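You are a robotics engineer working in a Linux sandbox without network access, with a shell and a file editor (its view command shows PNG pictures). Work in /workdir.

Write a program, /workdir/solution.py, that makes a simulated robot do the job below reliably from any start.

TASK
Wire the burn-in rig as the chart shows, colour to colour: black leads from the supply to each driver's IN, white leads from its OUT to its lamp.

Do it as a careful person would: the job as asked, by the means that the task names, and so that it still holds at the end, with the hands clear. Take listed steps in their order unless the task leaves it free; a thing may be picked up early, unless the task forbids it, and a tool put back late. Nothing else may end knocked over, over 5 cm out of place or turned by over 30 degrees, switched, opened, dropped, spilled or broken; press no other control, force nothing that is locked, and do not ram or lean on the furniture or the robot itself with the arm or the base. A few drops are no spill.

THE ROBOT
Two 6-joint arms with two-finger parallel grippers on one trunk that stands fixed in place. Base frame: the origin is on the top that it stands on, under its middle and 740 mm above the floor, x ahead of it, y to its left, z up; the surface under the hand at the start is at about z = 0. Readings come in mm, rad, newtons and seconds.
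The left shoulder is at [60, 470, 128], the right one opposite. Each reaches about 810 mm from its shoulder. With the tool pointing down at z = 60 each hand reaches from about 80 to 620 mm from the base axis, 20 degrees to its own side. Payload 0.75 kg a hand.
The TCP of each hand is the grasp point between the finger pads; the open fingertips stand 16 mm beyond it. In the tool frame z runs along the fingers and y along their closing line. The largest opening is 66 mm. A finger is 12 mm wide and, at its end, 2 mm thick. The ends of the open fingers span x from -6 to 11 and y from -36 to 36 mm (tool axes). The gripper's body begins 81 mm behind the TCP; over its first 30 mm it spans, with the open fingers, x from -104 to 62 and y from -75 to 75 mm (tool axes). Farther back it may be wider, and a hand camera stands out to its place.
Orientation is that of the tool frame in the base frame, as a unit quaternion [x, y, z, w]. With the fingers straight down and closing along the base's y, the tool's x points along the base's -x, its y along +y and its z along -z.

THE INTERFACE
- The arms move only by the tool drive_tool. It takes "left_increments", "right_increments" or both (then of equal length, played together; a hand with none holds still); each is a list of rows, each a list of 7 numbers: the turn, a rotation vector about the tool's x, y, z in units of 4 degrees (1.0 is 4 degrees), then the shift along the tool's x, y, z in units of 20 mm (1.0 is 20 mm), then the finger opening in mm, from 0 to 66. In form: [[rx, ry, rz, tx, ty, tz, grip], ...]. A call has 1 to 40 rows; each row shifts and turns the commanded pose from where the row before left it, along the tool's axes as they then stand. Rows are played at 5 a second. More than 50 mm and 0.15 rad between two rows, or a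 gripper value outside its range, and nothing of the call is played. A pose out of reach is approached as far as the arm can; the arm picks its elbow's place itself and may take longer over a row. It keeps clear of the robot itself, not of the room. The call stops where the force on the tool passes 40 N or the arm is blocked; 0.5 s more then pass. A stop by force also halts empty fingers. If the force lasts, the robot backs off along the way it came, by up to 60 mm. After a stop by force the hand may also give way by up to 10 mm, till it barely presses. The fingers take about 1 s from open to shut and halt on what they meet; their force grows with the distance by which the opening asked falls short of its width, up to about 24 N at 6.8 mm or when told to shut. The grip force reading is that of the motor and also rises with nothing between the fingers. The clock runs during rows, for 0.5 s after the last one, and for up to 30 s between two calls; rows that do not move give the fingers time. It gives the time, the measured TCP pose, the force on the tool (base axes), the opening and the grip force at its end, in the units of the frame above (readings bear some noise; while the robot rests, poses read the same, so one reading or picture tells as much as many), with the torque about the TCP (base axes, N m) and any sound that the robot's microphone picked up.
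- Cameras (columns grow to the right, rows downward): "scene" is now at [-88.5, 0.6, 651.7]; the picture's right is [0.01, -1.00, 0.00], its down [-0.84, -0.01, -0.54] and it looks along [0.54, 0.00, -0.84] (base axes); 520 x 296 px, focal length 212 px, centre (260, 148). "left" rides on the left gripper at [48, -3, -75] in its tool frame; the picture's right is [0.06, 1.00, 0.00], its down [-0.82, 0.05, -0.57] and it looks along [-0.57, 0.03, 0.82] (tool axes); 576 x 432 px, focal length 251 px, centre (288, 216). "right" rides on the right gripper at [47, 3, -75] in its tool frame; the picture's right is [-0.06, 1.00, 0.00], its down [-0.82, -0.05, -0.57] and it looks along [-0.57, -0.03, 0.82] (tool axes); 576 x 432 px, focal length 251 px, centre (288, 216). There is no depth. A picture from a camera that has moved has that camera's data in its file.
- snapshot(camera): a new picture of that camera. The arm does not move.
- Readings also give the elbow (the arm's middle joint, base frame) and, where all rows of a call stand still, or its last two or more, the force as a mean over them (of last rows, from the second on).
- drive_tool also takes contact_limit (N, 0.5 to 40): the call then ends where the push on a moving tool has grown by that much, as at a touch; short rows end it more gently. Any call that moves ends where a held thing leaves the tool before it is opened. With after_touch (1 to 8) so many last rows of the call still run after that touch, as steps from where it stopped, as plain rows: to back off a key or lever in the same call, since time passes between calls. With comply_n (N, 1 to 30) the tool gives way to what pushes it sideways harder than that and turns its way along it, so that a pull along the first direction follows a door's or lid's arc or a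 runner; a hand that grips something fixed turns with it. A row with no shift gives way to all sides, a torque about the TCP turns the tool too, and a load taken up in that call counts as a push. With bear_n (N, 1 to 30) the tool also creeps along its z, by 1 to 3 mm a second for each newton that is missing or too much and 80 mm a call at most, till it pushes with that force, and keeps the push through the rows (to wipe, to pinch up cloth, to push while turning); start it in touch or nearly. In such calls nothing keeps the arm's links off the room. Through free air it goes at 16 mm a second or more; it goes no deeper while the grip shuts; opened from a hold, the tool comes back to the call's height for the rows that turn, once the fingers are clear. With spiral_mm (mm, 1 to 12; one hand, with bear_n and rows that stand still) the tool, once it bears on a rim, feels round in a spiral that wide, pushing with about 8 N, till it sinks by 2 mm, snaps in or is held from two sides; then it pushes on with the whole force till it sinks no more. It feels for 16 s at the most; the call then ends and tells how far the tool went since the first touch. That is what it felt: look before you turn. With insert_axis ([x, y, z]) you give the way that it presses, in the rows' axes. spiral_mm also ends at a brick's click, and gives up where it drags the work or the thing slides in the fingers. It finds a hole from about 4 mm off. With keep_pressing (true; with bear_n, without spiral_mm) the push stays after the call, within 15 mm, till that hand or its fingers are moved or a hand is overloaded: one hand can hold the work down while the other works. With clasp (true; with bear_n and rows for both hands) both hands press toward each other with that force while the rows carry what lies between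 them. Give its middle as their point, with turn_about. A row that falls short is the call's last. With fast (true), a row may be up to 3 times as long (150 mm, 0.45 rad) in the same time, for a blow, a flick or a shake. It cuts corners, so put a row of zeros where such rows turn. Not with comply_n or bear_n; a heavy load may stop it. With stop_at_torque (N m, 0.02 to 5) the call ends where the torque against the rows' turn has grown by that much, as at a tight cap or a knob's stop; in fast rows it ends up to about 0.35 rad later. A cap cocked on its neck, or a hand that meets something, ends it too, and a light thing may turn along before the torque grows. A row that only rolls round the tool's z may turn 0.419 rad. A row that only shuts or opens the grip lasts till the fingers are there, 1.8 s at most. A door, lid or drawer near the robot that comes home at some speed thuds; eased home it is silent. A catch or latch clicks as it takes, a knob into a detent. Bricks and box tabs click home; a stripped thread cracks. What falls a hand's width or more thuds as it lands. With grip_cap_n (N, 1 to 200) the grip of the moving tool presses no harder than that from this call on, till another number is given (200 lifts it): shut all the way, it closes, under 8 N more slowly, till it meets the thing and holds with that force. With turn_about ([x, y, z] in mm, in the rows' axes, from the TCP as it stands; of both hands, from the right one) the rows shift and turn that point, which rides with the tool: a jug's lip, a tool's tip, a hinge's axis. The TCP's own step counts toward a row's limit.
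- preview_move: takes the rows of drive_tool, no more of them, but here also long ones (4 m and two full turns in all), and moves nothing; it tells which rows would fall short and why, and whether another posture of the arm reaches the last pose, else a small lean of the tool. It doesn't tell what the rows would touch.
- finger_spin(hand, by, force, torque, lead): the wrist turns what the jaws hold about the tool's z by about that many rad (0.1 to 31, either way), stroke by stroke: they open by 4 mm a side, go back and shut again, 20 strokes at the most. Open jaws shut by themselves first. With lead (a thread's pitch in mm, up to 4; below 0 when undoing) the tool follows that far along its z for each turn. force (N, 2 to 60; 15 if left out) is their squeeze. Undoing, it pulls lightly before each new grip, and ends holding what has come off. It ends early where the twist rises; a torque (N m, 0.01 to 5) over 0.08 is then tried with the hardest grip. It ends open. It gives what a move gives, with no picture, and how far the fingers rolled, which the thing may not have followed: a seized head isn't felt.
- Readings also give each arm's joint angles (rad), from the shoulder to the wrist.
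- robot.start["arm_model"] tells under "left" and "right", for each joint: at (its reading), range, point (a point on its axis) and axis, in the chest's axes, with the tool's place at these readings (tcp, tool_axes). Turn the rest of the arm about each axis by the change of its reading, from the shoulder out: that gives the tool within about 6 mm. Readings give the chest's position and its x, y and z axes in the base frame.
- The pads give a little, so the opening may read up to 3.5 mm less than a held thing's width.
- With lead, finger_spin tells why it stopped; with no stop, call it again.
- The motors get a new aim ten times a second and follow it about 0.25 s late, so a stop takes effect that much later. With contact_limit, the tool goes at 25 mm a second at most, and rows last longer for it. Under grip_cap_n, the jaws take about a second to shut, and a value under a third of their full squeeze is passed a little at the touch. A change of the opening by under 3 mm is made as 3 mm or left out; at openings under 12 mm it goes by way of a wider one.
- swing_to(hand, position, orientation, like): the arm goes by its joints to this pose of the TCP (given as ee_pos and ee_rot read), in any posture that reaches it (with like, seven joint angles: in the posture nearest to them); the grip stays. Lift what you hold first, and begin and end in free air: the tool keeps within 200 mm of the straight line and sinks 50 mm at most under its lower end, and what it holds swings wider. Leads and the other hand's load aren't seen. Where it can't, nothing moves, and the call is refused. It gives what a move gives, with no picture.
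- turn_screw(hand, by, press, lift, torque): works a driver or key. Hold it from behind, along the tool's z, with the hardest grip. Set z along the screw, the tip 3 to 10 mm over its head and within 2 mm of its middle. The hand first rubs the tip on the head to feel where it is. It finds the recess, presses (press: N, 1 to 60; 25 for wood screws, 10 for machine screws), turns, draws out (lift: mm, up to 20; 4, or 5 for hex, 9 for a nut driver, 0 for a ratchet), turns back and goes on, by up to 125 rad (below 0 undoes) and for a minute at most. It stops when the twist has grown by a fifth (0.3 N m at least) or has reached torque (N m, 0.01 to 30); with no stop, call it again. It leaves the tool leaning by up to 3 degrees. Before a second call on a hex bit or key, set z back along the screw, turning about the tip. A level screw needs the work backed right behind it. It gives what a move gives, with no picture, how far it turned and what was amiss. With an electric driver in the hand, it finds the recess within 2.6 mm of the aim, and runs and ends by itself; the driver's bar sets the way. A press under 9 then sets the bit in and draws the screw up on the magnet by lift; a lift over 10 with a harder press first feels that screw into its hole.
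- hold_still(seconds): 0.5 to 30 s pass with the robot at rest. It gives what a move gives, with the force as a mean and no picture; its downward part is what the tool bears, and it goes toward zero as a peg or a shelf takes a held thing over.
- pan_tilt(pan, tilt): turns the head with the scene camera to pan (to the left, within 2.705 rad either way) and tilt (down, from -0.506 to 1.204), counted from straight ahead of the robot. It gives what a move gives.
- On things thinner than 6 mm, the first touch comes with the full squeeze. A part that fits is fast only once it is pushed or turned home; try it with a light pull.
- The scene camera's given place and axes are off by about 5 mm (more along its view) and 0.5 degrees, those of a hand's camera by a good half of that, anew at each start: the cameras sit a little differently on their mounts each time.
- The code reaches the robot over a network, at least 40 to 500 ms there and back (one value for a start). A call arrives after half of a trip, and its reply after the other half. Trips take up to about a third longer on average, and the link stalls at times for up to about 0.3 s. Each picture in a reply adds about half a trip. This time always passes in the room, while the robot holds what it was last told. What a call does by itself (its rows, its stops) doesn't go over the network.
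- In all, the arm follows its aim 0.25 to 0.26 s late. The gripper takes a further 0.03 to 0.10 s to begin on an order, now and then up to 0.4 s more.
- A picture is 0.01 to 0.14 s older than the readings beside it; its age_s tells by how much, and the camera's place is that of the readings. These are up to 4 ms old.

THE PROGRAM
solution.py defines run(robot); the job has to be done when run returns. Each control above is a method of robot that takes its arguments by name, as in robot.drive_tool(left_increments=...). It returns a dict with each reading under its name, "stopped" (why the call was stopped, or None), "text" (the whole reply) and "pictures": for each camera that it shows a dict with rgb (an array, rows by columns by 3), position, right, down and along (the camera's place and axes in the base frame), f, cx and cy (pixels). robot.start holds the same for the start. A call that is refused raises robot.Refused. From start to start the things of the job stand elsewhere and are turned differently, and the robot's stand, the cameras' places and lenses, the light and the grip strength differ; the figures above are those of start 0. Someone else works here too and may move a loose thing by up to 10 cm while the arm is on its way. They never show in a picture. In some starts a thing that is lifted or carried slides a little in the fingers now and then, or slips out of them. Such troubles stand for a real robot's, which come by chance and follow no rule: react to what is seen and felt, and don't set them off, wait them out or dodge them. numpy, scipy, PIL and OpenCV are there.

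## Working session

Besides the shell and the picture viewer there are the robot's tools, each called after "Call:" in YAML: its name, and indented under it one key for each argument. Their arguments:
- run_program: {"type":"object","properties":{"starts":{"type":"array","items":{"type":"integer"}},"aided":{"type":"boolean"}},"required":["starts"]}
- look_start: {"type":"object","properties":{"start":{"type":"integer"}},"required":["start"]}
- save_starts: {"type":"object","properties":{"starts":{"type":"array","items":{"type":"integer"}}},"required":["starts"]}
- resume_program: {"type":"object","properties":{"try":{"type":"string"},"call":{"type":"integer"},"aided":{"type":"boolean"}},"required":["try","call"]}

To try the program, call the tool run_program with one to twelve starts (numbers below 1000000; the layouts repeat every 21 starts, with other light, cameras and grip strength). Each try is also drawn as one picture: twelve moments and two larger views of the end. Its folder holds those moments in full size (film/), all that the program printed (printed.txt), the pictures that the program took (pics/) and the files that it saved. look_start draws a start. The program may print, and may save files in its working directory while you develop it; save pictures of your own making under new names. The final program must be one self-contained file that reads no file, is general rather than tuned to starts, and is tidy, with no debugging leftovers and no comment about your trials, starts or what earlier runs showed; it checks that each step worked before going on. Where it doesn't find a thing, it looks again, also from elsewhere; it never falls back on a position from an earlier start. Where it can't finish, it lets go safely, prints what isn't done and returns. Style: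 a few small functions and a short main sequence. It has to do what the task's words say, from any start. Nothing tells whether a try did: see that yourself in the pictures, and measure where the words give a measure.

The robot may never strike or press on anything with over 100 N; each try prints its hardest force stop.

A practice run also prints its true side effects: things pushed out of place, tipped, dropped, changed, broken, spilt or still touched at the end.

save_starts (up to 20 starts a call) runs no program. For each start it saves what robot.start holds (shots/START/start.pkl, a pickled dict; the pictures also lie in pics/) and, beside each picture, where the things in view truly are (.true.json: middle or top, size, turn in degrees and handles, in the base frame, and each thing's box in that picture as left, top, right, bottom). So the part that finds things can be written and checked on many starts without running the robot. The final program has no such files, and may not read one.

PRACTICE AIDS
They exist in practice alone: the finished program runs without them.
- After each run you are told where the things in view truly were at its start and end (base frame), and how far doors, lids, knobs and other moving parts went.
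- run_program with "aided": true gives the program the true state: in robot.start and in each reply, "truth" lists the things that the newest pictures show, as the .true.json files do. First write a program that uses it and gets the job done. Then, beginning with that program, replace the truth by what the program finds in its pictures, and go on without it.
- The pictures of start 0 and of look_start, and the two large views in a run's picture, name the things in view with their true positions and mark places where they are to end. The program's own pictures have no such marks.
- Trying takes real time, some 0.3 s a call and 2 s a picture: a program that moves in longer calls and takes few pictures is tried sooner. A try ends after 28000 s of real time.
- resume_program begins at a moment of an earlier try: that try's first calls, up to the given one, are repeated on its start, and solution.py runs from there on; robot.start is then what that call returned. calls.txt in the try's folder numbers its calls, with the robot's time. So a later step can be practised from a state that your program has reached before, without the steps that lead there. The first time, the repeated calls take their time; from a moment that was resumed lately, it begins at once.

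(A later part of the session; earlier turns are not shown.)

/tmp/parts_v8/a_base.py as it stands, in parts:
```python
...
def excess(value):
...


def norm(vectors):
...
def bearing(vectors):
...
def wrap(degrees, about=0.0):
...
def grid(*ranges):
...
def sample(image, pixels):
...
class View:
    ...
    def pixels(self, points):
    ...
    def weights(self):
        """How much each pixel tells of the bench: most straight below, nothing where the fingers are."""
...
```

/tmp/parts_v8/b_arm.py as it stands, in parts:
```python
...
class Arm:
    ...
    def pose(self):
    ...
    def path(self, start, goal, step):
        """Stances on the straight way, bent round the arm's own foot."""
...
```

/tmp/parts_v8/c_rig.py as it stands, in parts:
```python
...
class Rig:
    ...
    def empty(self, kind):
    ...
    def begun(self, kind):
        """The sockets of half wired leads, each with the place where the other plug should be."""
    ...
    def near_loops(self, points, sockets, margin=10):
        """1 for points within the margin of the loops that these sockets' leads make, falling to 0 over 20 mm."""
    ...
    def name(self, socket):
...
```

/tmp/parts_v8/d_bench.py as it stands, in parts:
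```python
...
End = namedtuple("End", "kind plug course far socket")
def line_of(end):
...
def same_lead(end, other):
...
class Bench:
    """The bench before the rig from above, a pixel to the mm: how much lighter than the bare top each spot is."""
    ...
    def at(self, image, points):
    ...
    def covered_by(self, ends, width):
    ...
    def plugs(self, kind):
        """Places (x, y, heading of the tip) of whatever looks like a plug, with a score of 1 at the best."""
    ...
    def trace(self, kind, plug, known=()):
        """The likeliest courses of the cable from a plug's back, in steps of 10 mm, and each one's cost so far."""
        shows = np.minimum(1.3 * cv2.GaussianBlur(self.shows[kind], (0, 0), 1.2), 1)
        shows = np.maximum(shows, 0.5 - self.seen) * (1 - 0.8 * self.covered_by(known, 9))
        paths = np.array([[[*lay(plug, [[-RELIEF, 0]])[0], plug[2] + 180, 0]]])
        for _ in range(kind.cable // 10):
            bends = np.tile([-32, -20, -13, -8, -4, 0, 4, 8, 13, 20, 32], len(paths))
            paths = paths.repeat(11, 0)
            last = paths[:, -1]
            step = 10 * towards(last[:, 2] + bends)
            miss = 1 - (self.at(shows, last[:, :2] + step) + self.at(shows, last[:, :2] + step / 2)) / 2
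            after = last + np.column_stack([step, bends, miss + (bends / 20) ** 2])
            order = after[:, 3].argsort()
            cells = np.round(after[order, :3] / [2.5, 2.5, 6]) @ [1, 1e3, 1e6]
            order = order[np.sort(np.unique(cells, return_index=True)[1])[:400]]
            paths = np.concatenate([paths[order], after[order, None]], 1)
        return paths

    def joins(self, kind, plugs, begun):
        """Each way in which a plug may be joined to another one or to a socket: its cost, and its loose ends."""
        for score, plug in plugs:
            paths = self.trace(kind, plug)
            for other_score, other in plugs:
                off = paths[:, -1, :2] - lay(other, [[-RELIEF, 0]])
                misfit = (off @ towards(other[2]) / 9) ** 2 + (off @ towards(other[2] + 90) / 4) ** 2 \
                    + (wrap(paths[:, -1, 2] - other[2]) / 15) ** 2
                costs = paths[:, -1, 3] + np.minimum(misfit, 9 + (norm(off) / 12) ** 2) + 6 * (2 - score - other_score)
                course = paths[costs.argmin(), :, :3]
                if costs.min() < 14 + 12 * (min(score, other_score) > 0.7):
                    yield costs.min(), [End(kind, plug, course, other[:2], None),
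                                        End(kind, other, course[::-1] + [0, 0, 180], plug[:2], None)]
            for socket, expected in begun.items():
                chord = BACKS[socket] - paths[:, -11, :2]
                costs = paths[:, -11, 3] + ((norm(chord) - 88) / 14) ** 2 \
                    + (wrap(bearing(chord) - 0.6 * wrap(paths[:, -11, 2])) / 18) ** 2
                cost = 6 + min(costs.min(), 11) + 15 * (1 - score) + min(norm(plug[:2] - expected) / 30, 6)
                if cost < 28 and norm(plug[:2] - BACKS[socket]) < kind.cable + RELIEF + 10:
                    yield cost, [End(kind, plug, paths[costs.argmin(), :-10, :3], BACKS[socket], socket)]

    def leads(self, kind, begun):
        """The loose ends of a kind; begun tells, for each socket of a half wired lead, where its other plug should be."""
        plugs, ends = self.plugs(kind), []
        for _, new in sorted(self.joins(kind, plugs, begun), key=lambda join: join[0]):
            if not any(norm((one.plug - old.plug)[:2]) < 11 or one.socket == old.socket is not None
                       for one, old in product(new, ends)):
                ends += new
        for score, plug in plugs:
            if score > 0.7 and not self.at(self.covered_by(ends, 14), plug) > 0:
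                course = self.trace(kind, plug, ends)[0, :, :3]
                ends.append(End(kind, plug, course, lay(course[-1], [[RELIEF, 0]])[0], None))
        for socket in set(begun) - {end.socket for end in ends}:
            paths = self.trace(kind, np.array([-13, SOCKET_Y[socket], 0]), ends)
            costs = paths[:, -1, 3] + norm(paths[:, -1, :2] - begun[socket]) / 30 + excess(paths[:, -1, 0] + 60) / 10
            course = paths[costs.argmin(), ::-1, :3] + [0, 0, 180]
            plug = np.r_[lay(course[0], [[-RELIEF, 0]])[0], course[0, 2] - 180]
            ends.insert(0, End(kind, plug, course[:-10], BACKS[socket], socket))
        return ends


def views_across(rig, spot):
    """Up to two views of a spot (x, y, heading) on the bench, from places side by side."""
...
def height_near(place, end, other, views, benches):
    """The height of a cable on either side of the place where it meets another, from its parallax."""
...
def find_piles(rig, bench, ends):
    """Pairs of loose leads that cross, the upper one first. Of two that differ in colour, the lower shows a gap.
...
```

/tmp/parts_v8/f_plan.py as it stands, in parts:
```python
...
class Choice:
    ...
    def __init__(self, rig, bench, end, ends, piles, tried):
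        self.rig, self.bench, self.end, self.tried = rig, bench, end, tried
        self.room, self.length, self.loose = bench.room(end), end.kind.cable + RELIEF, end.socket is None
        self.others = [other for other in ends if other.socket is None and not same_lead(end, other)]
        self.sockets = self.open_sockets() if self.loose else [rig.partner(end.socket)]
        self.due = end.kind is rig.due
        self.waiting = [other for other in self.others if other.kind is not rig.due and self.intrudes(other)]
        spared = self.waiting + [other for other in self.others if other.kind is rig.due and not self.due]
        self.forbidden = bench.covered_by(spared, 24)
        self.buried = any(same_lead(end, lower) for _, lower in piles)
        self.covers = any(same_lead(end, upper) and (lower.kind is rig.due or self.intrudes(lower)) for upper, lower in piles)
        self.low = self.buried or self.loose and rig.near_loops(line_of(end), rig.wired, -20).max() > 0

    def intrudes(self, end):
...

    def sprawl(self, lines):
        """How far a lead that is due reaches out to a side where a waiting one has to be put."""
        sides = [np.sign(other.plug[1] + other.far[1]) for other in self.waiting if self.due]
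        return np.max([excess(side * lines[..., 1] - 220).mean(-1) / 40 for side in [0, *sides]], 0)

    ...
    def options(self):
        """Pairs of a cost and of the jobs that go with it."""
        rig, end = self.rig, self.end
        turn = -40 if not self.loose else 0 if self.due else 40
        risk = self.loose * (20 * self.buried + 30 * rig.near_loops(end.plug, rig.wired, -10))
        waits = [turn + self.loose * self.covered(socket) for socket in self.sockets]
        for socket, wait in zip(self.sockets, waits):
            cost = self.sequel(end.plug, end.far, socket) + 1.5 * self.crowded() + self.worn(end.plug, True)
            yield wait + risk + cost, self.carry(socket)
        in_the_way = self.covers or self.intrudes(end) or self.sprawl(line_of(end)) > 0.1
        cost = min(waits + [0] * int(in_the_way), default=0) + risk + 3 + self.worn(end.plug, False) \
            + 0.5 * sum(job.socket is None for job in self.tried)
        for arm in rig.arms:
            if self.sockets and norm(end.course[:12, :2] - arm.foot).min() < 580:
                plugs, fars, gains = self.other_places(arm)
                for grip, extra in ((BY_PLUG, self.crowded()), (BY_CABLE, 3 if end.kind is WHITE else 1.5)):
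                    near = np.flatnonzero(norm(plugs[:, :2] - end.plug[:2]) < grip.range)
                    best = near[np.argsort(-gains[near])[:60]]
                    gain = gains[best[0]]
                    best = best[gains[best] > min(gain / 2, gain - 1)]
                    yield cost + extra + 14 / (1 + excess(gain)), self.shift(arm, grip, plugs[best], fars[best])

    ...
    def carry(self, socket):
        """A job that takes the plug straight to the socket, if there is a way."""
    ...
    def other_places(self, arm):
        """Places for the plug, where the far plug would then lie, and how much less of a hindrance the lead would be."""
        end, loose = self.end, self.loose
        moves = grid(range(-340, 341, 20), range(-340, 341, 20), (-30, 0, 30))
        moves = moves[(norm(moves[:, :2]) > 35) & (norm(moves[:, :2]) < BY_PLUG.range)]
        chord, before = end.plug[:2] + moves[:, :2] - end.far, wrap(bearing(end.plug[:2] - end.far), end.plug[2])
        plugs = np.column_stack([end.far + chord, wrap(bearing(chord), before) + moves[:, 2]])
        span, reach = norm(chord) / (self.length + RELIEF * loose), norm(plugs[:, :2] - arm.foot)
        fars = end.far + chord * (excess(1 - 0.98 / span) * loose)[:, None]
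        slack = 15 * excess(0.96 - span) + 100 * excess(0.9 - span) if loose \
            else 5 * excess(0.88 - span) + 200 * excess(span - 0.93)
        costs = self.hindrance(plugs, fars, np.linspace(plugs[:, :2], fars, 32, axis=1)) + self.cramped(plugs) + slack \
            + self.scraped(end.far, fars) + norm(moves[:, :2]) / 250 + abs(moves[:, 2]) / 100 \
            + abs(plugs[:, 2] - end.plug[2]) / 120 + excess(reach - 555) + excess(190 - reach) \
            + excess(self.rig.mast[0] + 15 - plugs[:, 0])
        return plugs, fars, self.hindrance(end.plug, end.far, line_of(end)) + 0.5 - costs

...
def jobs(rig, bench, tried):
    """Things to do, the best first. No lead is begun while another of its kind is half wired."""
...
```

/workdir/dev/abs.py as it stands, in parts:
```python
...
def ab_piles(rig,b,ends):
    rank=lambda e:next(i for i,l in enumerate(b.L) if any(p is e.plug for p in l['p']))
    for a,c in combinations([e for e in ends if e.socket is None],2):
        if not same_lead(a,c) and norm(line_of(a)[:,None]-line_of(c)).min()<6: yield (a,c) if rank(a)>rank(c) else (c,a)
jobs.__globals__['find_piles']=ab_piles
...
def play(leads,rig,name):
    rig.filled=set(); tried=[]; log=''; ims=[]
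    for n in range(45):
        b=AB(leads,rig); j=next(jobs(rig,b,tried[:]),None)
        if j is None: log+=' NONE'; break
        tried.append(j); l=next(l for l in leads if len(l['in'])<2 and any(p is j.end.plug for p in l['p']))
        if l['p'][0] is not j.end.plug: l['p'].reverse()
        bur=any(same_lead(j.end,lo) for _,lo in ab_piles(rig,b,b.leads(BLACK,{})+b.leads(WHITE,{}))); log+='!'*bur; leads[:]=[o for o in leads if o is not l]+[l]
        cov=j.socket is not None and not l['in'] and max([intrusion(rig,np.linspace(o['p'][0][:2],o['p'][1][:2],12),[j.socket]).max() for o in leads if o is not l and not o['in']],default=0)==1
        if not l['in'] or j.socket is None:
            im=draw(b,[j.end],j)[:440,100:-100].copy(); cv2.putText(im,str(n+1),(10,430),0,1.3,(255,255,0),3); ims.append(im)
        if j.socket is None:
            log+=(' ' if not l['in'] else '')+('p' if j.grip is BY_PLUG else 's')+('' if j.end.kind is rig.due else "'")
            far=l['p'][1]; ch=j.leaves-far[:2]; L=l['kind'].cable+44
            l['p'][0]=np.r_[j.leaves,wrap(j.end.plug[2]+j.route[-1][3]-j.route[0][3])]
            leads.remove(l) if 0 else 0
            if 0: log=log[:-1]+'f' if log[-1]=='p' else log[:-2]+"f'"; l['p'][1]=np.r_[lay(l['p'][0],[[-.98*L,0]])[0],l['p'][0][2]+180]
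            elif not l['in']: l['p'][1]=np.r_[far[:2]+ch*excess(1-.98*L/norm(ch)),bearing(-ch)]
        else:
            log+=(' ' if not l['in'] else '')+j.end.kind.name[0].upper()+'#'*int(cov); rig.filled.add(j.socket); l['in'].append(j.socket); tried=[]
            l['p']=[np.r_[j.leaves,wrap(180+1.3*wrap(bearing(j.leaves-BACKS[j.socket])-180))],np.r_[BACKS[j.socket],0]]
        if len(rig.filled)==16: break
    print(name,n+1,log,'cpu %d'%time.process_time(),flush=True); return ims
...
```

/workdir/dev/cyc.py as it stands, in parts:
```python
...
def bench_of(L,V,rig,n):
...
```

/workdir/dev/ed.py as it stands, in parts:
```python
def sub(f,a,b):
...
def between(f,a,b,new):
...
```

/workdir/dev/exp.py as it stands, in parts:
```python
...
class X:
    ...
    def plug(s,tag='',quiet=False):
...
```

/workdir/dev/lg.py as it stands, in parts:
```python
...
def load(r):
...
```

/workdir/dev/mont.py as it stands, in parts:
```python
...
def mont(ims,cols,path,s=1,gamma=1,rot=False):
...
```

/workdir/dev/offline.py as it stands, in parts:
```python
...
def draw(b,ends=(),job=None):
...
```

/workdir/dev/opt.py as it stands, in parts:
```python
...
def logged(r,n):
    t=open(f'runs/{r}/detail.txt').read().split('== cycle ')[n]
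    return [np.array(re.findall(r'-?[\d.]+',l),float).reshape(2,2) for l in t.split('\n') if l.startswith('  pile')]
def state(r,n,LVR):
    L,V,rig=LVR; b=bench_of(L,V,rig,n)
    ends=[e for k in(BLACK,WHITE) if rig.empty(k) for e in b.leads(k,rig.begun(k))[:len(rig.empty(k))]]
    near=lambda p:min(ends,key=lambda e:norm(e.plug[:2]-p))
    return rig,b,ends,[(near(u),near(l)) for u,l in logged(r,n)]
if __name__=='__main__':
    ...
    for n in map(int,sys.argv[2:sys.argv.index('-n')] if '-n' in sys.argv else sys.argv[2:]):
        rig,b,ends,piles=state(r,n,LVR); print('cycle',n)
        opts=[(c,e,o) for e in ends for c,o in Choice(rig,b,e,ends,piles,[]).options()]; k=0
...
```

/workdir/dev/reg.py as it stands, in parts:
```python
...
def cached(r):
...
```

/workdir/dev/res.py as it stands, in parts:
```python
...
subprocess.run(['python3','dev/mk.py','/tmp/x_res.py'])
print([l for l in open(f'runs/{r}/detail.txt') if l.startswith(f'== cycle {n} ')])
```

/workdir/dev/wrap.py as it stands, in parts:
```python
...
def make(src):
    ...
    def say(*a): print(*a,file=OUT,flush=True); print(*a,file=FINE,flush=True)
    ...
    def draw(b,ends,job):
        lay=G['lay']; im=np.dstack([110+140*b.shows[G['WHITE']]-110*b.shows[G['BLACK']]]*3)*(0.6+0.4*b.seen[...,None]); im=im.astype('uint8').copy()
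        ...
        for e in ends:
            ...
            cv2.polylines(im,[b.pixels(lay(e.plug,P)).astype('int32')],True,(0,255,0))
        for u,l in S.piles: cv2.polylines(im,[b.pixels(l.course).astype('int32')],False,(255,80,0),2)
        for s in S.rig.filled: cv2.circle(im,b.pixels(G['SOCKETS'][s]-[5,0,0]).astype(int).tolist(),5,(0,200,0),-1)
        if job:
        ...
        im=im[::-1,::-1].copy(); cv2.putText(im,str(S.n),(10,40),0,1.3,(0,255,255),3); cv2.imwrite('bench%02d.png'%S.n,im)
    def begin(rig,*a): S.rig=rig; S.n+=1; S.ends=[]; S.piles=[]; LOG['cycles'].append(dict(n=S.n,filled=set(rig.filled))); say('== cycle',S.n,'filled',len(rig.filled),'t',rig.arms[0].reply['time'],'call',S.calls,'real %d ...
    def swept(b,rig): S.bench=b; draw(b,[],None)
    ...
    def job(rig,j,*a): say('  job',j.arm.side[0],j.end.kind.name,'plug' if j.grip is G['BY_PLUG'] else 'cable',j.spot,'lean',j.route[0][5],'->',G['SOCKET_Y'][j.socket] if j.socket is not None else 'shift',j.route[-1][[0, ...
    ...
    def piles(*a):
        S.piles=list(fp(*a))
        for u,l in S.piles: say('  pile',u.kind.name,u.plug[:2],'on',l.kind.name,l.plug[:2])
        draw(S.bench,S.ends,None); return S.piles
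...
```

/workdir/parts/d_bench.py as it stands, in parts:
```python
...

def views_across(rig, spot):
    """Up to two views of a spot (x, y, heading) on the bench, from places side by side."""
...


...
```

View /workdir/dev/m0.png

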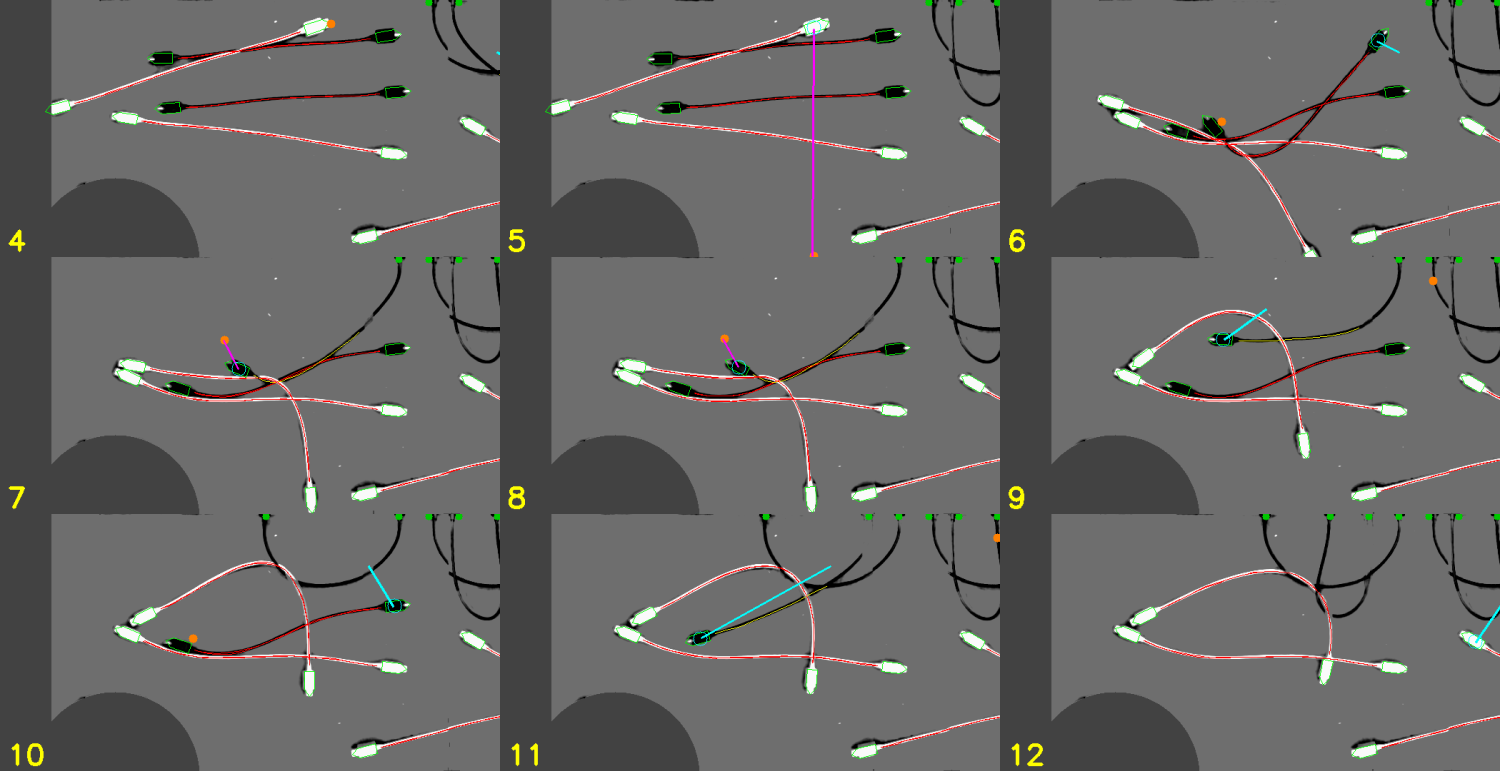

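```bash
cd /workdir && cat > dev/t30.py <<'E'
from cyc import *
import glob,re,os
done={}; ims=[]
for f in sorted(glob.glob('runs/03[3467]_start*/log.pkl'),reverse=True):
    r=f.split('/')[1]; s=int(r.split('start')[1])%21
    if s in done: continue
    done[s]=r; L,V,rig=load(r); b=bench_of(L,V,rig,1)
    ends=[e for k in(BLACK,WHITE) for e in b.leads(k,{})[:8]]
    leads=[e for i,e in enumerate(ends) if not any(same_lead(e,o) for o in ends[:i])]
    t=open(f'runs/{r}/detail.txt').read().split('== cycle ')[1]
    for pair in combinations(leads,2):
        lines=[np.linspace(l[:-1],l[1:],5,axis=1).reshape(-1,2) for l in map(line_of,pair)]
        apart=norm(lines[0][:,None]-lines[1]); place=lines[0][apart.min(1).argmin()]
        if apart.min()>4: continue
        hs=[e.course[norm(e.course[:,:2]-place).argmin(),2] for e in pair]; ang=abs(wrap(2*(hs[0]-hs[1]))/2)
        vs=[v for v in V if v.cycle==1 and v.tag in('sweep','views_across')]
        w=lambda v:sample(v.weights(),v.pixels([[*place,3]]))[0]/norm(v.pose[:3,3]-[*place,3])**2
        v=max(vs,key=w)
        g=grid(np.arange(-10,10,.125),np.arange(-30,30,.125))[:,::-1]; P=lay([*place,hs[0]],g)
        im=sample(v.rgb,v.pixels(np.column_stack([P,[4]*len(P)]))).reshape(160,480,3); im=(255*(im/255.)**.7).astype('uint8')
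        hh=[float(l.split()[-1]) for l in t.split('\n') if l.startswith('   height') and norm(np.array(re.findall(r'-?[\d.]+',l)[:2],float)-place)<8]
        lv=[round(float(b.at(b.shows[e.kind],l[norm(l-place)<12]).min()),2) for e,l in zip(pair,lines)]
        txt=f'{s} {pair[0].kind.name[0]}{pair[1].kind.name[0]} {ang:.0f} {hh or lv}'; print(txt,place)
        cv2.putText(im,txt,(5,20),0,.7,(255,255,0),2); ims.append(im)
print(sorted(done))
mont(ims,3,'dev/m0.png',1)
E
python3 dev/t30.py
```

```text
1 bw 29 [0.0, 1.0] [-67.  -73.4]
0 ww 15 [1.0, 0.98] [-317.5  -24.1]
18 bb 34 [-0.8, -3.7] [-104.1  223.7]
18 bb 34 [-0.3, -3.9] [ -60.3 -204.7]
15 ww 33 [-2.5, 0.6] [-259.5  172.1]
13 ww 49 [1.0, 0.97] [-280.5 -119. ]
12 bb 24 [-2.9, -1.1] [ -75.1 -197.1]
12 bw 69 [1.0, 0.0] [ -91.5 -263. ]
10 bw 56 [1.0, 0.0] [-183.7 -224. ]
10 bw 13 [0.0, 0.88] [-72.1 243.8]
9 bw 26 [1.0, 0.0] [-158.6  295.4]
9 bb 46 [-0.2, -4.4] [ -76.5 -242.7]
9 bw 39 [0.7, 0.0] [-128.6 -309. ]
8 bw 37 [0.0, 1.0] [ -92.1 -107.7]
2 bb 29 [-2.9, -0.2] [ -58.1 -188.9]
2 bw 36 [0.0, 1.0] [-142.8  287.2]
19 bw 26 [0.7, 0.0] [-35.9 288.7]
19 bw 36 [0.08, 0.0] [-60.9 380.7]
16 bb 50 [0.1, -1.1] [-63.  204.6]
16 bw 31 [1.0, 0.0] [ -57.2 -258.7]
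16 bw 26 [1.0, 0.0] [ -89.  -347.4]
16 ww 48 [3.6, 0.2] [-292.6  212.7]
14 bb 18 [-3.9, -2.6] [ -58.9 -283.8]
14 ww 40 [-1.8, 2.3] [-206.7 -180.5]
14 ww 29 [2.1, -0.9] [-267.8  115.5]
7 bw 44 [0.0, 1.0] [-159.5 -176.3]
7 bw 36 [0.98, 0.0] [-134.7 -218.2]
6 bw 38 [0.0, 1.0] [-163.7 -190.8]
5 bw 24 [1.0, 0.0] [-139.6 -309.7]
3 bb 32 [-3.4, -0.8] [-93.8 143.8]
3 bw 47 [0.98, 0.0] [-64.7 216.8]
[0, 1, 2, 3, 4, 5, 6, 7, 8, 9, 10, 11, 12, 13, 14, 15, 16, 17, 18, 19]
```

View /workdir/dev/m0.png

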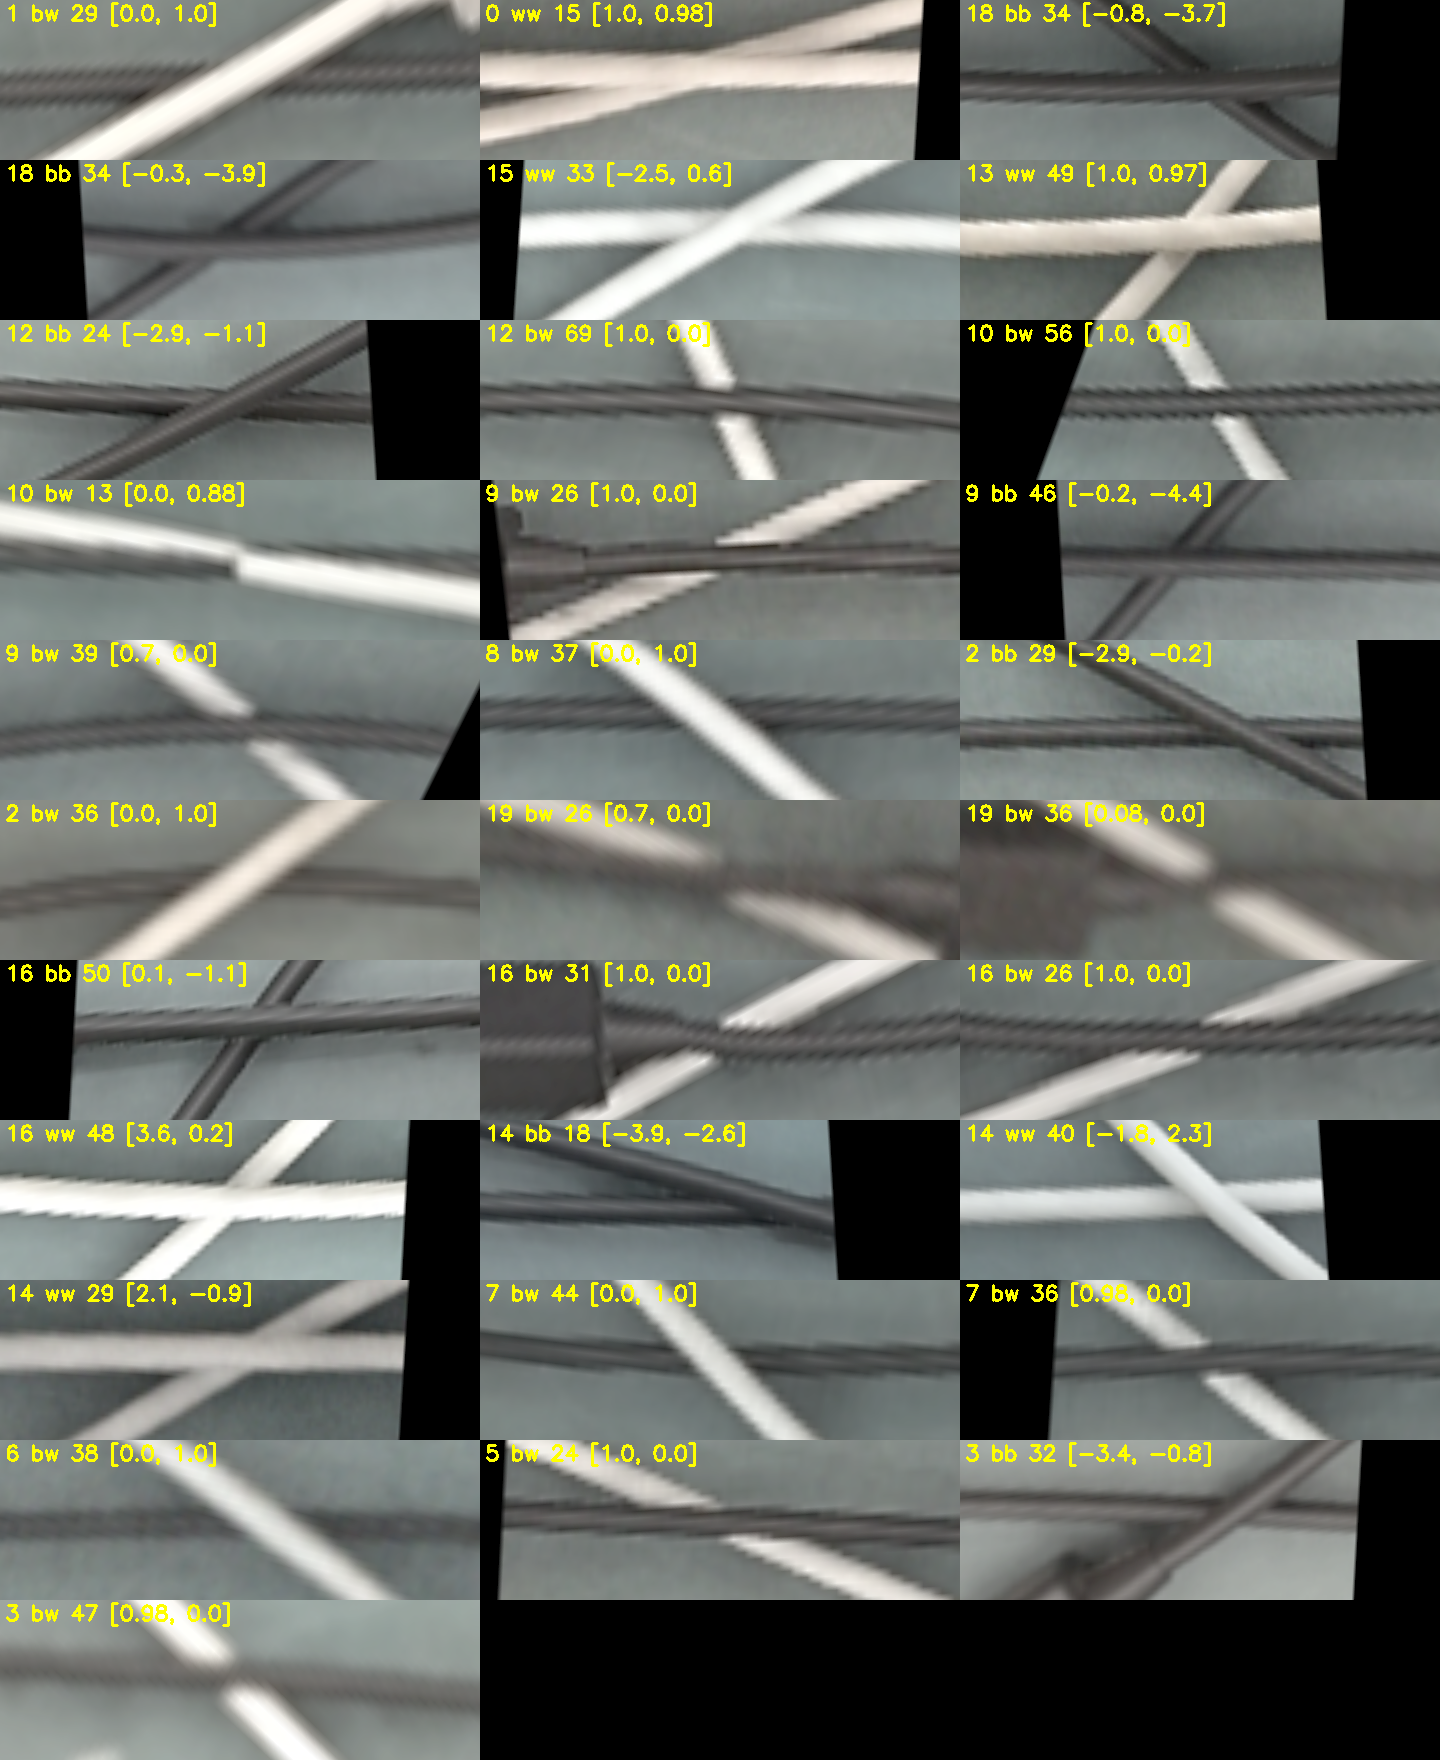

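```bash
cd /workdir && python3 - <<'E'
import sys; sys.path.insert(0,'dev')
from ed import *
between('d_bench.py','def find_piles',None,'''def find_piles(rig, bench, ends):
    """Loose leads that cross: the upper, the lower and the place. Of two that differ in colour, the lower shows a gap;
    the one laid down last is likelier to be on top. In doubt, as at a slight angle, each counts as the lower one."""
    leads = [end for count, end in enumerate(ends)
             if end.socket is None and not any(same_lead(end, other) for other in ends[:count])]
    for pair in combinations(leads, 2):
        lines = [np.linspace(line[:-1], line[1:], 5, axis=1).reshape(-1, 2) for line in map(line_of, pair)]
        apart = norm(lines[0][:, None] - lines[1])
        place = lines[0][apart.min(1).argmin()]
        if apart.min() > 4 or not interleaved(*(bearing(line[[0, -1]] - place) for line in lines)):
            continue
        headings = [end.course[norm(end.course[:, :2] - place).argmin(), 2] for end in pair]
        if pair[0].kind is not pair[1].kind:
            levels = [3 * bench.at(bench.shows[end.kind], line[norm(line - place) < 12]).min() for end, line in zip(pair, lines)]
        else:
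            views = views_across(rig, np.r_[place, headings[0]])
            benches = [Bench([view], rig) for view in views]
            levels = [height_near(place, *two, views, benches) if len(views) == 2 else 0 for two in (pair, pair[::-1])]
        moved = [max([-1] + [count for count, spot in enumerate(rig.laid) if norm(line[[0, -1]] - spot).min() < 25])
                 for line in lines]
        slight = abs(wrap(2 * (headings[0] - headings[1]))) < 40
        above = np.nan_to_num(levels[0] - levels[1]) * (not slight) + np.sign(moved[0] - moved[1])
        yield from ((*two, place) for two, odds in ((pair, above), (pair[::-1], -above)) if odds > -0.6)
''')
E
grep -h "pile" runs/037_*/detail.txt | wc -l; sed -n 1,30p dev/offline.py
```

```text
188
import sys,pickle,time,types; sys.path.insert(0,'/workdir/dev')
import build,core
from mont import *
exec(build.source())
np.set_printoptions(precision=1,suppress=True,linewidth=200)
def draw(b,ends=(),job=None):
    im=np.dstack([110+140*b.shows[WHITE]-110*b.shows[BLACK]]*3)*(0.6+0.4*b.seen[...,None]); im=im.astype('uint8').copy()
    P=[[-13,-7],[13,-7],[22,0],[13,7],[-13,7]]
    for e in ends:
        cv2.polylines(im,[b.pixels(e.course).astype('int32')],False,(255,0,0) if e.socket is None else (255,255,0))
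        cv2.polylines(im,[b.pixels(lay(e.plug,P)).astype('int32')],True,(0,255,0))
    if job: cv2.polylines(im,[b.pixels(np.array(job.route)[:,:2]).astype('int32')],False,(0,255,255) if job.socket is not None else (255,0,255),2); cv2.circle(im,b.pixels(job.spot).astype(int).tolist(),10,(0,255,255),1)
    return im[::-1,::-1]
def fake(start,place,colours):
    R=types.SimpleNamespace(start=start,swing_to=lambda **k:start,Refused=KeyError)
    rig=Rig.__new__(Rig); rig.arms=[Arm(R,s) for s in('left','right')]; rig.filled=set(); rig.left_at={}; rig.laid=[]; rig.colours=colours; rig.set_place(place); return rig
def conv(L,tag):
    W=np.linalg.inv(L['rig'].pose); out=[]
    for v in L['views']:
        if v.tag.startswith(tag):
            n=View.__new__(View); n.__dict__.update(v.__dict__); n.pose=W@v.pose; n.tool=W@v.tool; out.append(n)
    return out,W
def js(j): return (j.arm.side[0],j.end.kind.name,'plug' if j.grip is BY_PLUG else 'cable',j.spot,'lean',j.route[0][5],'->',SOCKET_Y[j.socket] if j.socket is not None else 'shift',j.route[-1])
if __name__=='__main__':
  ims=[]
  for r in sys.argv[1:]:
    L=pickle.load(open(f'runs/{r}/log.pkl','rb')); V,W=conv(L,'sweep'); p=L['rig'].place
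    rig=fake(L['start'],[p[0],p[1],np.degrees(p[2])],L['rig'].colours); b=Bench(V,rig.robot_parts); print(r)
    t=time.time()
    for k,j in enumerate(jobs(rig,b,0)):
```

```bash
cd /workdir && python3 - <<'E'
import sys; sys.path.insert(0,'dev')
from ed import *
sub('d_bench.py','''        if apart.min() > 4 or not interleaved(*(bearing(line[[0, -1]] - place) for line in lines)):
            continue
        headings = [end.course[norm(end.course[:, :2] - place).argmin(), 2] for end in pair]
''','''        headings = [end.course[norm(end.course[:, :2] - place).argmin(), 2] for end in pair]
        slight = abs(wrap(2 * (headings[0] - headings[1]))) < 40
        if apart.min() > (2 if slight else 4):
            continue
''')
sub('d_bench.py','''        slight = abs(wrap(2 * (headings[0] - headings[1]))) < 40
        above =''','''        above =''')
sub('f_plan.py','''        self.buried = any(same_lead(end, lower) for _, lower in piles)
        self.covers = any(same_lead(end, upper) and (lower.kind is rig.due or self.intrudes(lower)) for upper, lower in piles)
        self.low = self.buried or self.loose and rig.near_loops(line_of(end), rig.wired, -20).max() > 0
''','''        self.under = [(upper, place) for upper, lower, place in piles if same_lead(end, lower)]
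        self.covers = any(same_lead(end, upper) and (lower.kind is rig.due or self.intrudes(lower)) for upper, lower, _ in piles)
        self.low = self.under or self.loose and rig.near_loops(line_of(end), rig.wired, -20).max() > 0
''')
sub('f_plan.py','''    def sprawl(self, lines):''','''    def twists(self, plugs):
        """How often the lead would be swung over one that it lies under, with its plug taken to these places."""
        count = 0
        for upper, place in self.under:
            first = bearing(self.end.plug[:2] - place)
            swing = wrap(bearing(plugs[:, :2] - place) - first)
            for half in wrap(bearing(line_of(upper)[[0, -1]] - place) - first):
                count += (swing * half > 0) & (abs(swing) > abs(half) - 5)
        return count

    def sprawl(self, lines):''')
sub('f_plan.py','''        risk = self.loose * (20 * self.buried + 30 * rig.near_loops(end.plug, rig.wired, -10))
''','''        risk = self.loose * (7 * bool(self.under) + 30 * rig.near_loops(end.plug, rig.wired, -10))
''')
sub('f_plan.py','''            yield wait + risk + cost, self.carry(socket)''','''            yield wait + risk + cost + 13 * bool(self.under), self.carry(socket)''')
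sub('f_plan.py','''            + excess(self.rig.mast[0] + 15 - plugs[:, 0])
''','''            + excess(self.rig.mast[0] + 15 - plugs[:, 0]) + 20 * self.twists(plugs) \\
            + 3 * sum(norm(plugs[:, :2] - job.end.plug[:2]) < 50 for job in self.tried if job.socket is None)
''')
s=open('dev/wrap.py').read()
s=s.replace("for u,l in S.piles: cv2","for u,l,_ in S.piles: cv2").replace("for u,l in S.piles: say('  pile',u.kind.name,u.plug[:2],'on',l.kind.name,l.plug[:2])","for u,l,_ in S.piles: say('  pile',u.kind.name,u.plug[:2],'on',l.kind.name,l.plug[:2])")
open('dev/wrap.py','w').write(s)
s=open('dev/opt.py').read()
s=s.replace("    return rig,b,ends,[(near(u),near(l)) for u,l in logged(r,n)]","""    VA=[v for v in L_V(LVR) if v.cycle==n and v.tag=='views_across']
    def across(rig,spot):
        d=sorted(VA,key=lambda v:norm(v.tool[:2,3]-spot[:2]))
        pairs=[(a,c) for a,c in zip(VA[::2],VA[1::2]) if norm((a.tool[:2,3]+c.tool[:2,3])/2-spot[:2])<70]
        return list(pairs[0]) if pairs else []
    jobs.__globals__['views_across']=across
    return rig,b,ends,list(find_piles(rig,b,ends))""").replace("def state(","L_V=lambda x:x[1]\ndef state(").replace("print('cycle',n)","print('cycle',n,[(u.plug[:2].round(),l.plug[:2].round()) for u,l,_ in piles])")
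open('dev/opt.py','w').write(s)
s=open('dev/abs.py').read()
s=s.replace("yield (a,c) if rank(a)>rank(c) else (c,a)","yield (*((a,c) if rank(a)>rank(c) else (c,a)),line_of(a)[norm(line_of(a)[:,None]-line_of(c)).min(1).argmin()])").replace("for _,lo in ab_piles","for _,lo,_ in ab_piles")
open('dev/abs.py','w').write(s)
E
python3 dev/opt.py 037_start52 1 5 -n 8
```

```text
cycle 1 [(array([-205., -342.]), array([-179.,  -85.])), (array([-52.,  40.]), array([-39., 140.])), (array([-39., 140.]), array([-52.,  40.]))]
    0.7 [-96. -56.  80.] r black plug -21 [-112. -294.]
    4.2 [-134.  -40.   82.] l black plug shift [-254.  -40.]
    4.2 [-134.  -40.   82.] r black plug shift [-254.  -40.]
    4.5 [-131.   28.  275.] l black plug shift [-191.  -12.]
    5.0 [-133. -369.  264.] r black plug shift [-133. -529.]
    5.7 [-134.  -40.   82.] l black cable shift [-254.  -40.]
    5.7 [-134.  -40.   82.] r black cable shift [-254.  -40.]
    6.0 [-131.   28.  275.] l black cable shift [-191.  -12.]
cycle 5 [(array([-52.,  40.]), array([-39., 140.])), (array([-39., 140.]), array([-52.,  40.]))]
    4.5 [-130.   27.  275.] l black plug shift [-190.  -13.]
    6.0 [-130.   27.  275.] l black cable shift [-190.  -13.]
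    9.7 [-152.  340.   93.] l black plug shift [-392.  180.]
   10.9 [-52.  40. 280.] l black plug shift [-252. -120.]
   12.5 [-39. 140. 289.] l white plug shift [-359.  140.]
   12.9 [-52.  40. 280.] l black cable shift [-192.  -20.]
   13.6 [-152.  496.  106.] l white plug shift [-152.  456.]
   15.5 [-39. 140. 289.] l white cable shift [-19. 100.]
```

```bash
cd /workdir && python3 - <<'E'
import sys; sys.path.insert(0,'dev')
from ed import *
sub('f_plan.py','20 * self.twists(plugs)','100 * self.twists(plugs)')
E
python3 dev/opt.py 037_start52 5 -n 8; python3 dev/cyc.py 037_start52 12 14 48 >/dev/null; cp dev/m0.png dev/m1.png
```

```text
cycle 5 [(array([-52.,  40.]), array([-39., 140.])), (array([-39., 140.]), array([-52.,  40.]))]
    4.5 [-130.   27.  275.] l black plug shift [-190.  -13.]
    6.0 [-130.   27.  275.] l black cable shift [-190.  -13.]
    9.7 [-152.  340.   93.] l black plug shift [-392.  180.]
   10.9 [-52.  40. 280.] l black plug shift [-252. -120.]
   12.9 [-52.  40. 280.] l black cable shift [-192.  -20.]
   13.6 [-152.  496.  106.] l white plug shift [-152.  456.]
   15.5 [-39. 140. 289.] l white cable shift [-19. 100.]
   16.6 [-152.  496.  106.] l white cable shift [-152.  456.]
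```

```bash
cd /workdir && time python3 dev/reg.py A 037 036_start53 036_start61 2>&1 | tail -20
```

```text
036_start53 12:w8/8s2h0 13:w8/8s2h0 14:w8/8s2h0 15:w8/8s2h0 16:w8/8s2h0 17:w7/7s2h1 18:w6/6s2h0
036_start61 1:w7/8s1h0
037_start50
037_start51
037_start52 6:b3/4s1h0 12:w8/8s2h0 13:w8/8s2h0 14:w8/8s2h0 32:w2/2s2h0 33:w2/2s2h0 34:w2/2s2h0 35:w2/2s2h0 37:w3/3s2h1 39:w2/3s1h1 40:w2/3s1h1 41:w0/2s0h0 42:w1/2s1h0 43:w4/4s2h0 44:w4/4s2h0 45:w4/4s2h0 46:w3/3s2h1 47:w2/2s2h0 48:w2/2s2h0 49:w2/2s2h0 50:w2/2s2h0 51:w2/2s2h0 52:w2/2s2h0 53:w2/2s2h0 54:w2/2s2h0 55:w2/2s2h0 56:w2/2s2h0 57:w2/2s2h0
037_start54
037_start55
037_start57
037_start59 3:b7/8s1h0 4:b7/8s1h0
037_start60
037_start63 3:w7/8s1h0
037_start64
037_start67
037_start74
real	7m56.081s
user	8m17.270s
sys	0m7.464s
```

```bash
cd /workdir && python3 - <<'E'
import sys; sys.path.insert(0,'dev')
from ed import *
sub('d_bench.py','''        for _ in range(kind.cable // 10):
            bends = np.tile([-32, -20, -13, -8, -4, 0, 4, 8, 13, 20, 32], len(paths))
            paths = paths.repeat(11, 0)
''','''        turns = np.outer((-1, 1), (4, 8, 13, 20, 32, 55, 80, 105)).ravel()
        for _ in range(kind.cable // 10):
            bends = np.tile([0, *turns], len(paths))
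            paths = paths.repeat(len(turns) + 1, 0)
''')
sub('d_bench.py','''miss + (bends / 20) ** 2])''','''miss + np.minimum((bends / 20) ** 2, 2 + abs(bends) / 50)])''')
E
cat > dev/t31.py <<'E'
from reg import *
ims=[]
for r,ns in(('037_start52',(12,13,14,32,33,35,44,45,48,53)),('036_start53',(12,16))):
  for n,b,rig in cached(r):
    if n in ns:
        t=time.process_time(); ends=[e for k in(BLACK,WHITE) if rig.empty(k) for e in b.leads(k,rig.begun(k))]
        print(n,[(round(c,1),e[0].plug[:2].round(),e[0].far.round()) for c,e in b.joins(WHITE,b.plugs(WHITE),{}) if c>5],time.process_time()-t)
        im=draw(b,ends)[:450]; im=(im[:,100:760] if '52' in r else im[:,600:1260]).copy(); cv2.putText(im,str(n),(10,440),0,1.2,(255,255,0),3); ims.append(im)
mont(ims,3,'dev/m0.png',.75)
E
python3 dev/t31.py
```

```text
12 [(np.float64(5.9), array([-172.,  396.]), array([-281.,  124.])), (np.float64(7.2), array([-217.,  261.]), array([-281.,  124.])), (np.float64(6.0), array([-281.,  124.]), array([-172.,  396.])), (np.float64(7.4), array([-281.,  124.]), array([-217.,  261.]))] 2.305944366
13 [(np.float64(5.4), array([-172.,  396.]), array([-280.,  123.])), (np.float64(5.8), array([-280.,  123.]), array([-172.,  396.])), (np.float64(7.2), array([-280.,  123.]), array([-216.,  260.])), (np.float64(7.6), array([-216.,  260.]), array([-280.,  123.]))] 2.348493298
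14 [(np.float64(25.3), array([-172.,  396.]), array([-196.,   98.]))] 2.375393068
32 [] 0.7338774689999994
33 [] 0.7554215680000009
35 [] 0.7679395890000009
44 [] 1.2657085660000007
45 [] 1.2366308499999992
48 [(np.float64(10.7), array([-118.,  153.]), array([-405.,  213.])), (np.float64(11.3), array([-405.,  213.]), array([-118.,  153.]))] 0.6250859969999993
53 [(np.float64(10.9), array([-124.,  159.]), array([-379.,  234.])), (np.float64(11.0), array([-379.,  234.]), array([-124.,  159.]))] 0.6609344400000001
12 [(np.float64(22.3), array([-176.,  337.]), array([-272.,   43.]))] 2.6326860729999986
16 [(np.float64(22.5), array([-177.,  336.]), array([-272.,   43.]))] 2.213928646000003
```

View /workdir/dev/m0.png

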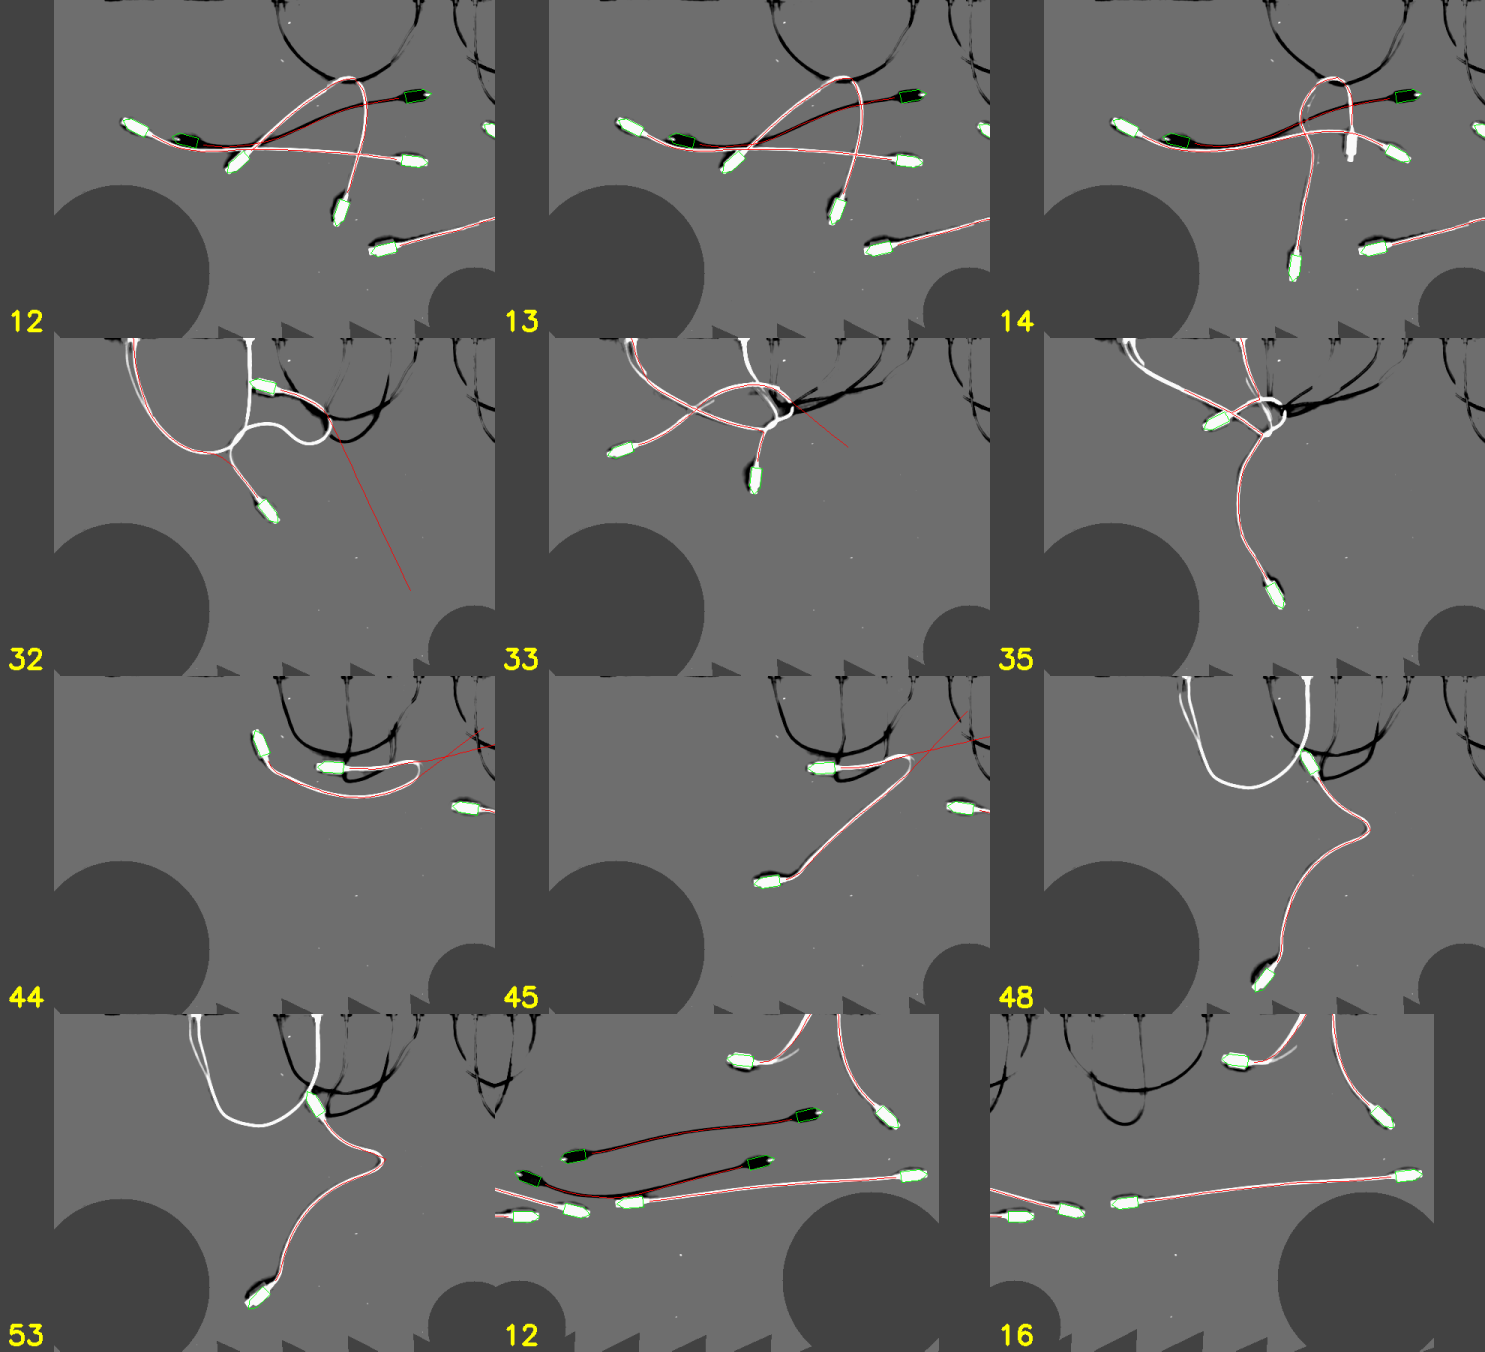

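```bash
cd /workdir && python3 - <<'E'
import sys; sys.path.insert(0,'dev')
from ed import *
sub('d_bench.py','''        for score, plug in plugs:
            if score > 0.7 and not self.at(self.covered_by(ends, 14), plug) > 0:
                course = self.trace(kind, plug, ends)[0, :, :3]
                ends.append(End(kind, plug, course, lay(course[-1], [[RELIEF, 0]])[0], None))
        for socket in set(begun) - {end.socket for end in ends}:
''','''        ends += self.lone_ends(kind, plugs, ends)
        for socket in set(begun) - {end.socket for end in ends}:
''')
sub('d_bench.py','''    def leads(self, kind, begun):''','''    def lone_ends(self, kind, plugs, known):
        """The ends that clear plugs make which were not joined. If just two are left, they are taken to be of one lead."""
        lone = []
        for score, plug in plugs:
            if score > 0.7 and not self.at(self.covered_by(known + lone, 14), plug) > 0:
                course = self.trace(kind, plug, known + lone)[0, :, :3]
                lone.append(End(kind, plug, course, lay(course[-1], [[RELIEF, 0]])[0], None))
        if len(lone) == 2 and norm(lone[0].plug[:2] - lone[1].plug[:2]) < kind.cable:
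            return [one._replace(course=one.course[:15], far=other.plug[:2]) for one, other in (lone, lone[::-1])]
        return lone

    def leads(self, kind, begun):''')
E
(python3 dev/reg.py A 037_start5 > /tmp/ra.txt 2>&1 &) ; time python3 dev/reg.py B 037_start6 037_start7 036_start53 036_start61 2>&1 | tail -20; sleep 45; cat /tmp/ra.txt
```

```text
036_start53
036_start61 1:w7/8s1h0
037_start60
037_start63 3:w7/8s1h0
037_start64
037_start67
037_start74
037_start50
037_start51
037_start52 6:b3/4s1h0 14:w7/8s1h0 39:w2/3s1h1 40:w2/3s1h1 41:w0/2s0h0 42:w1/2s1h0
037_start54
037_start55
037_start57
037_start59 3:b7/8s1h0 4:b7/8s1h0
real	4m17.168s
user	4m14.097s
sys	0m0.674s
```

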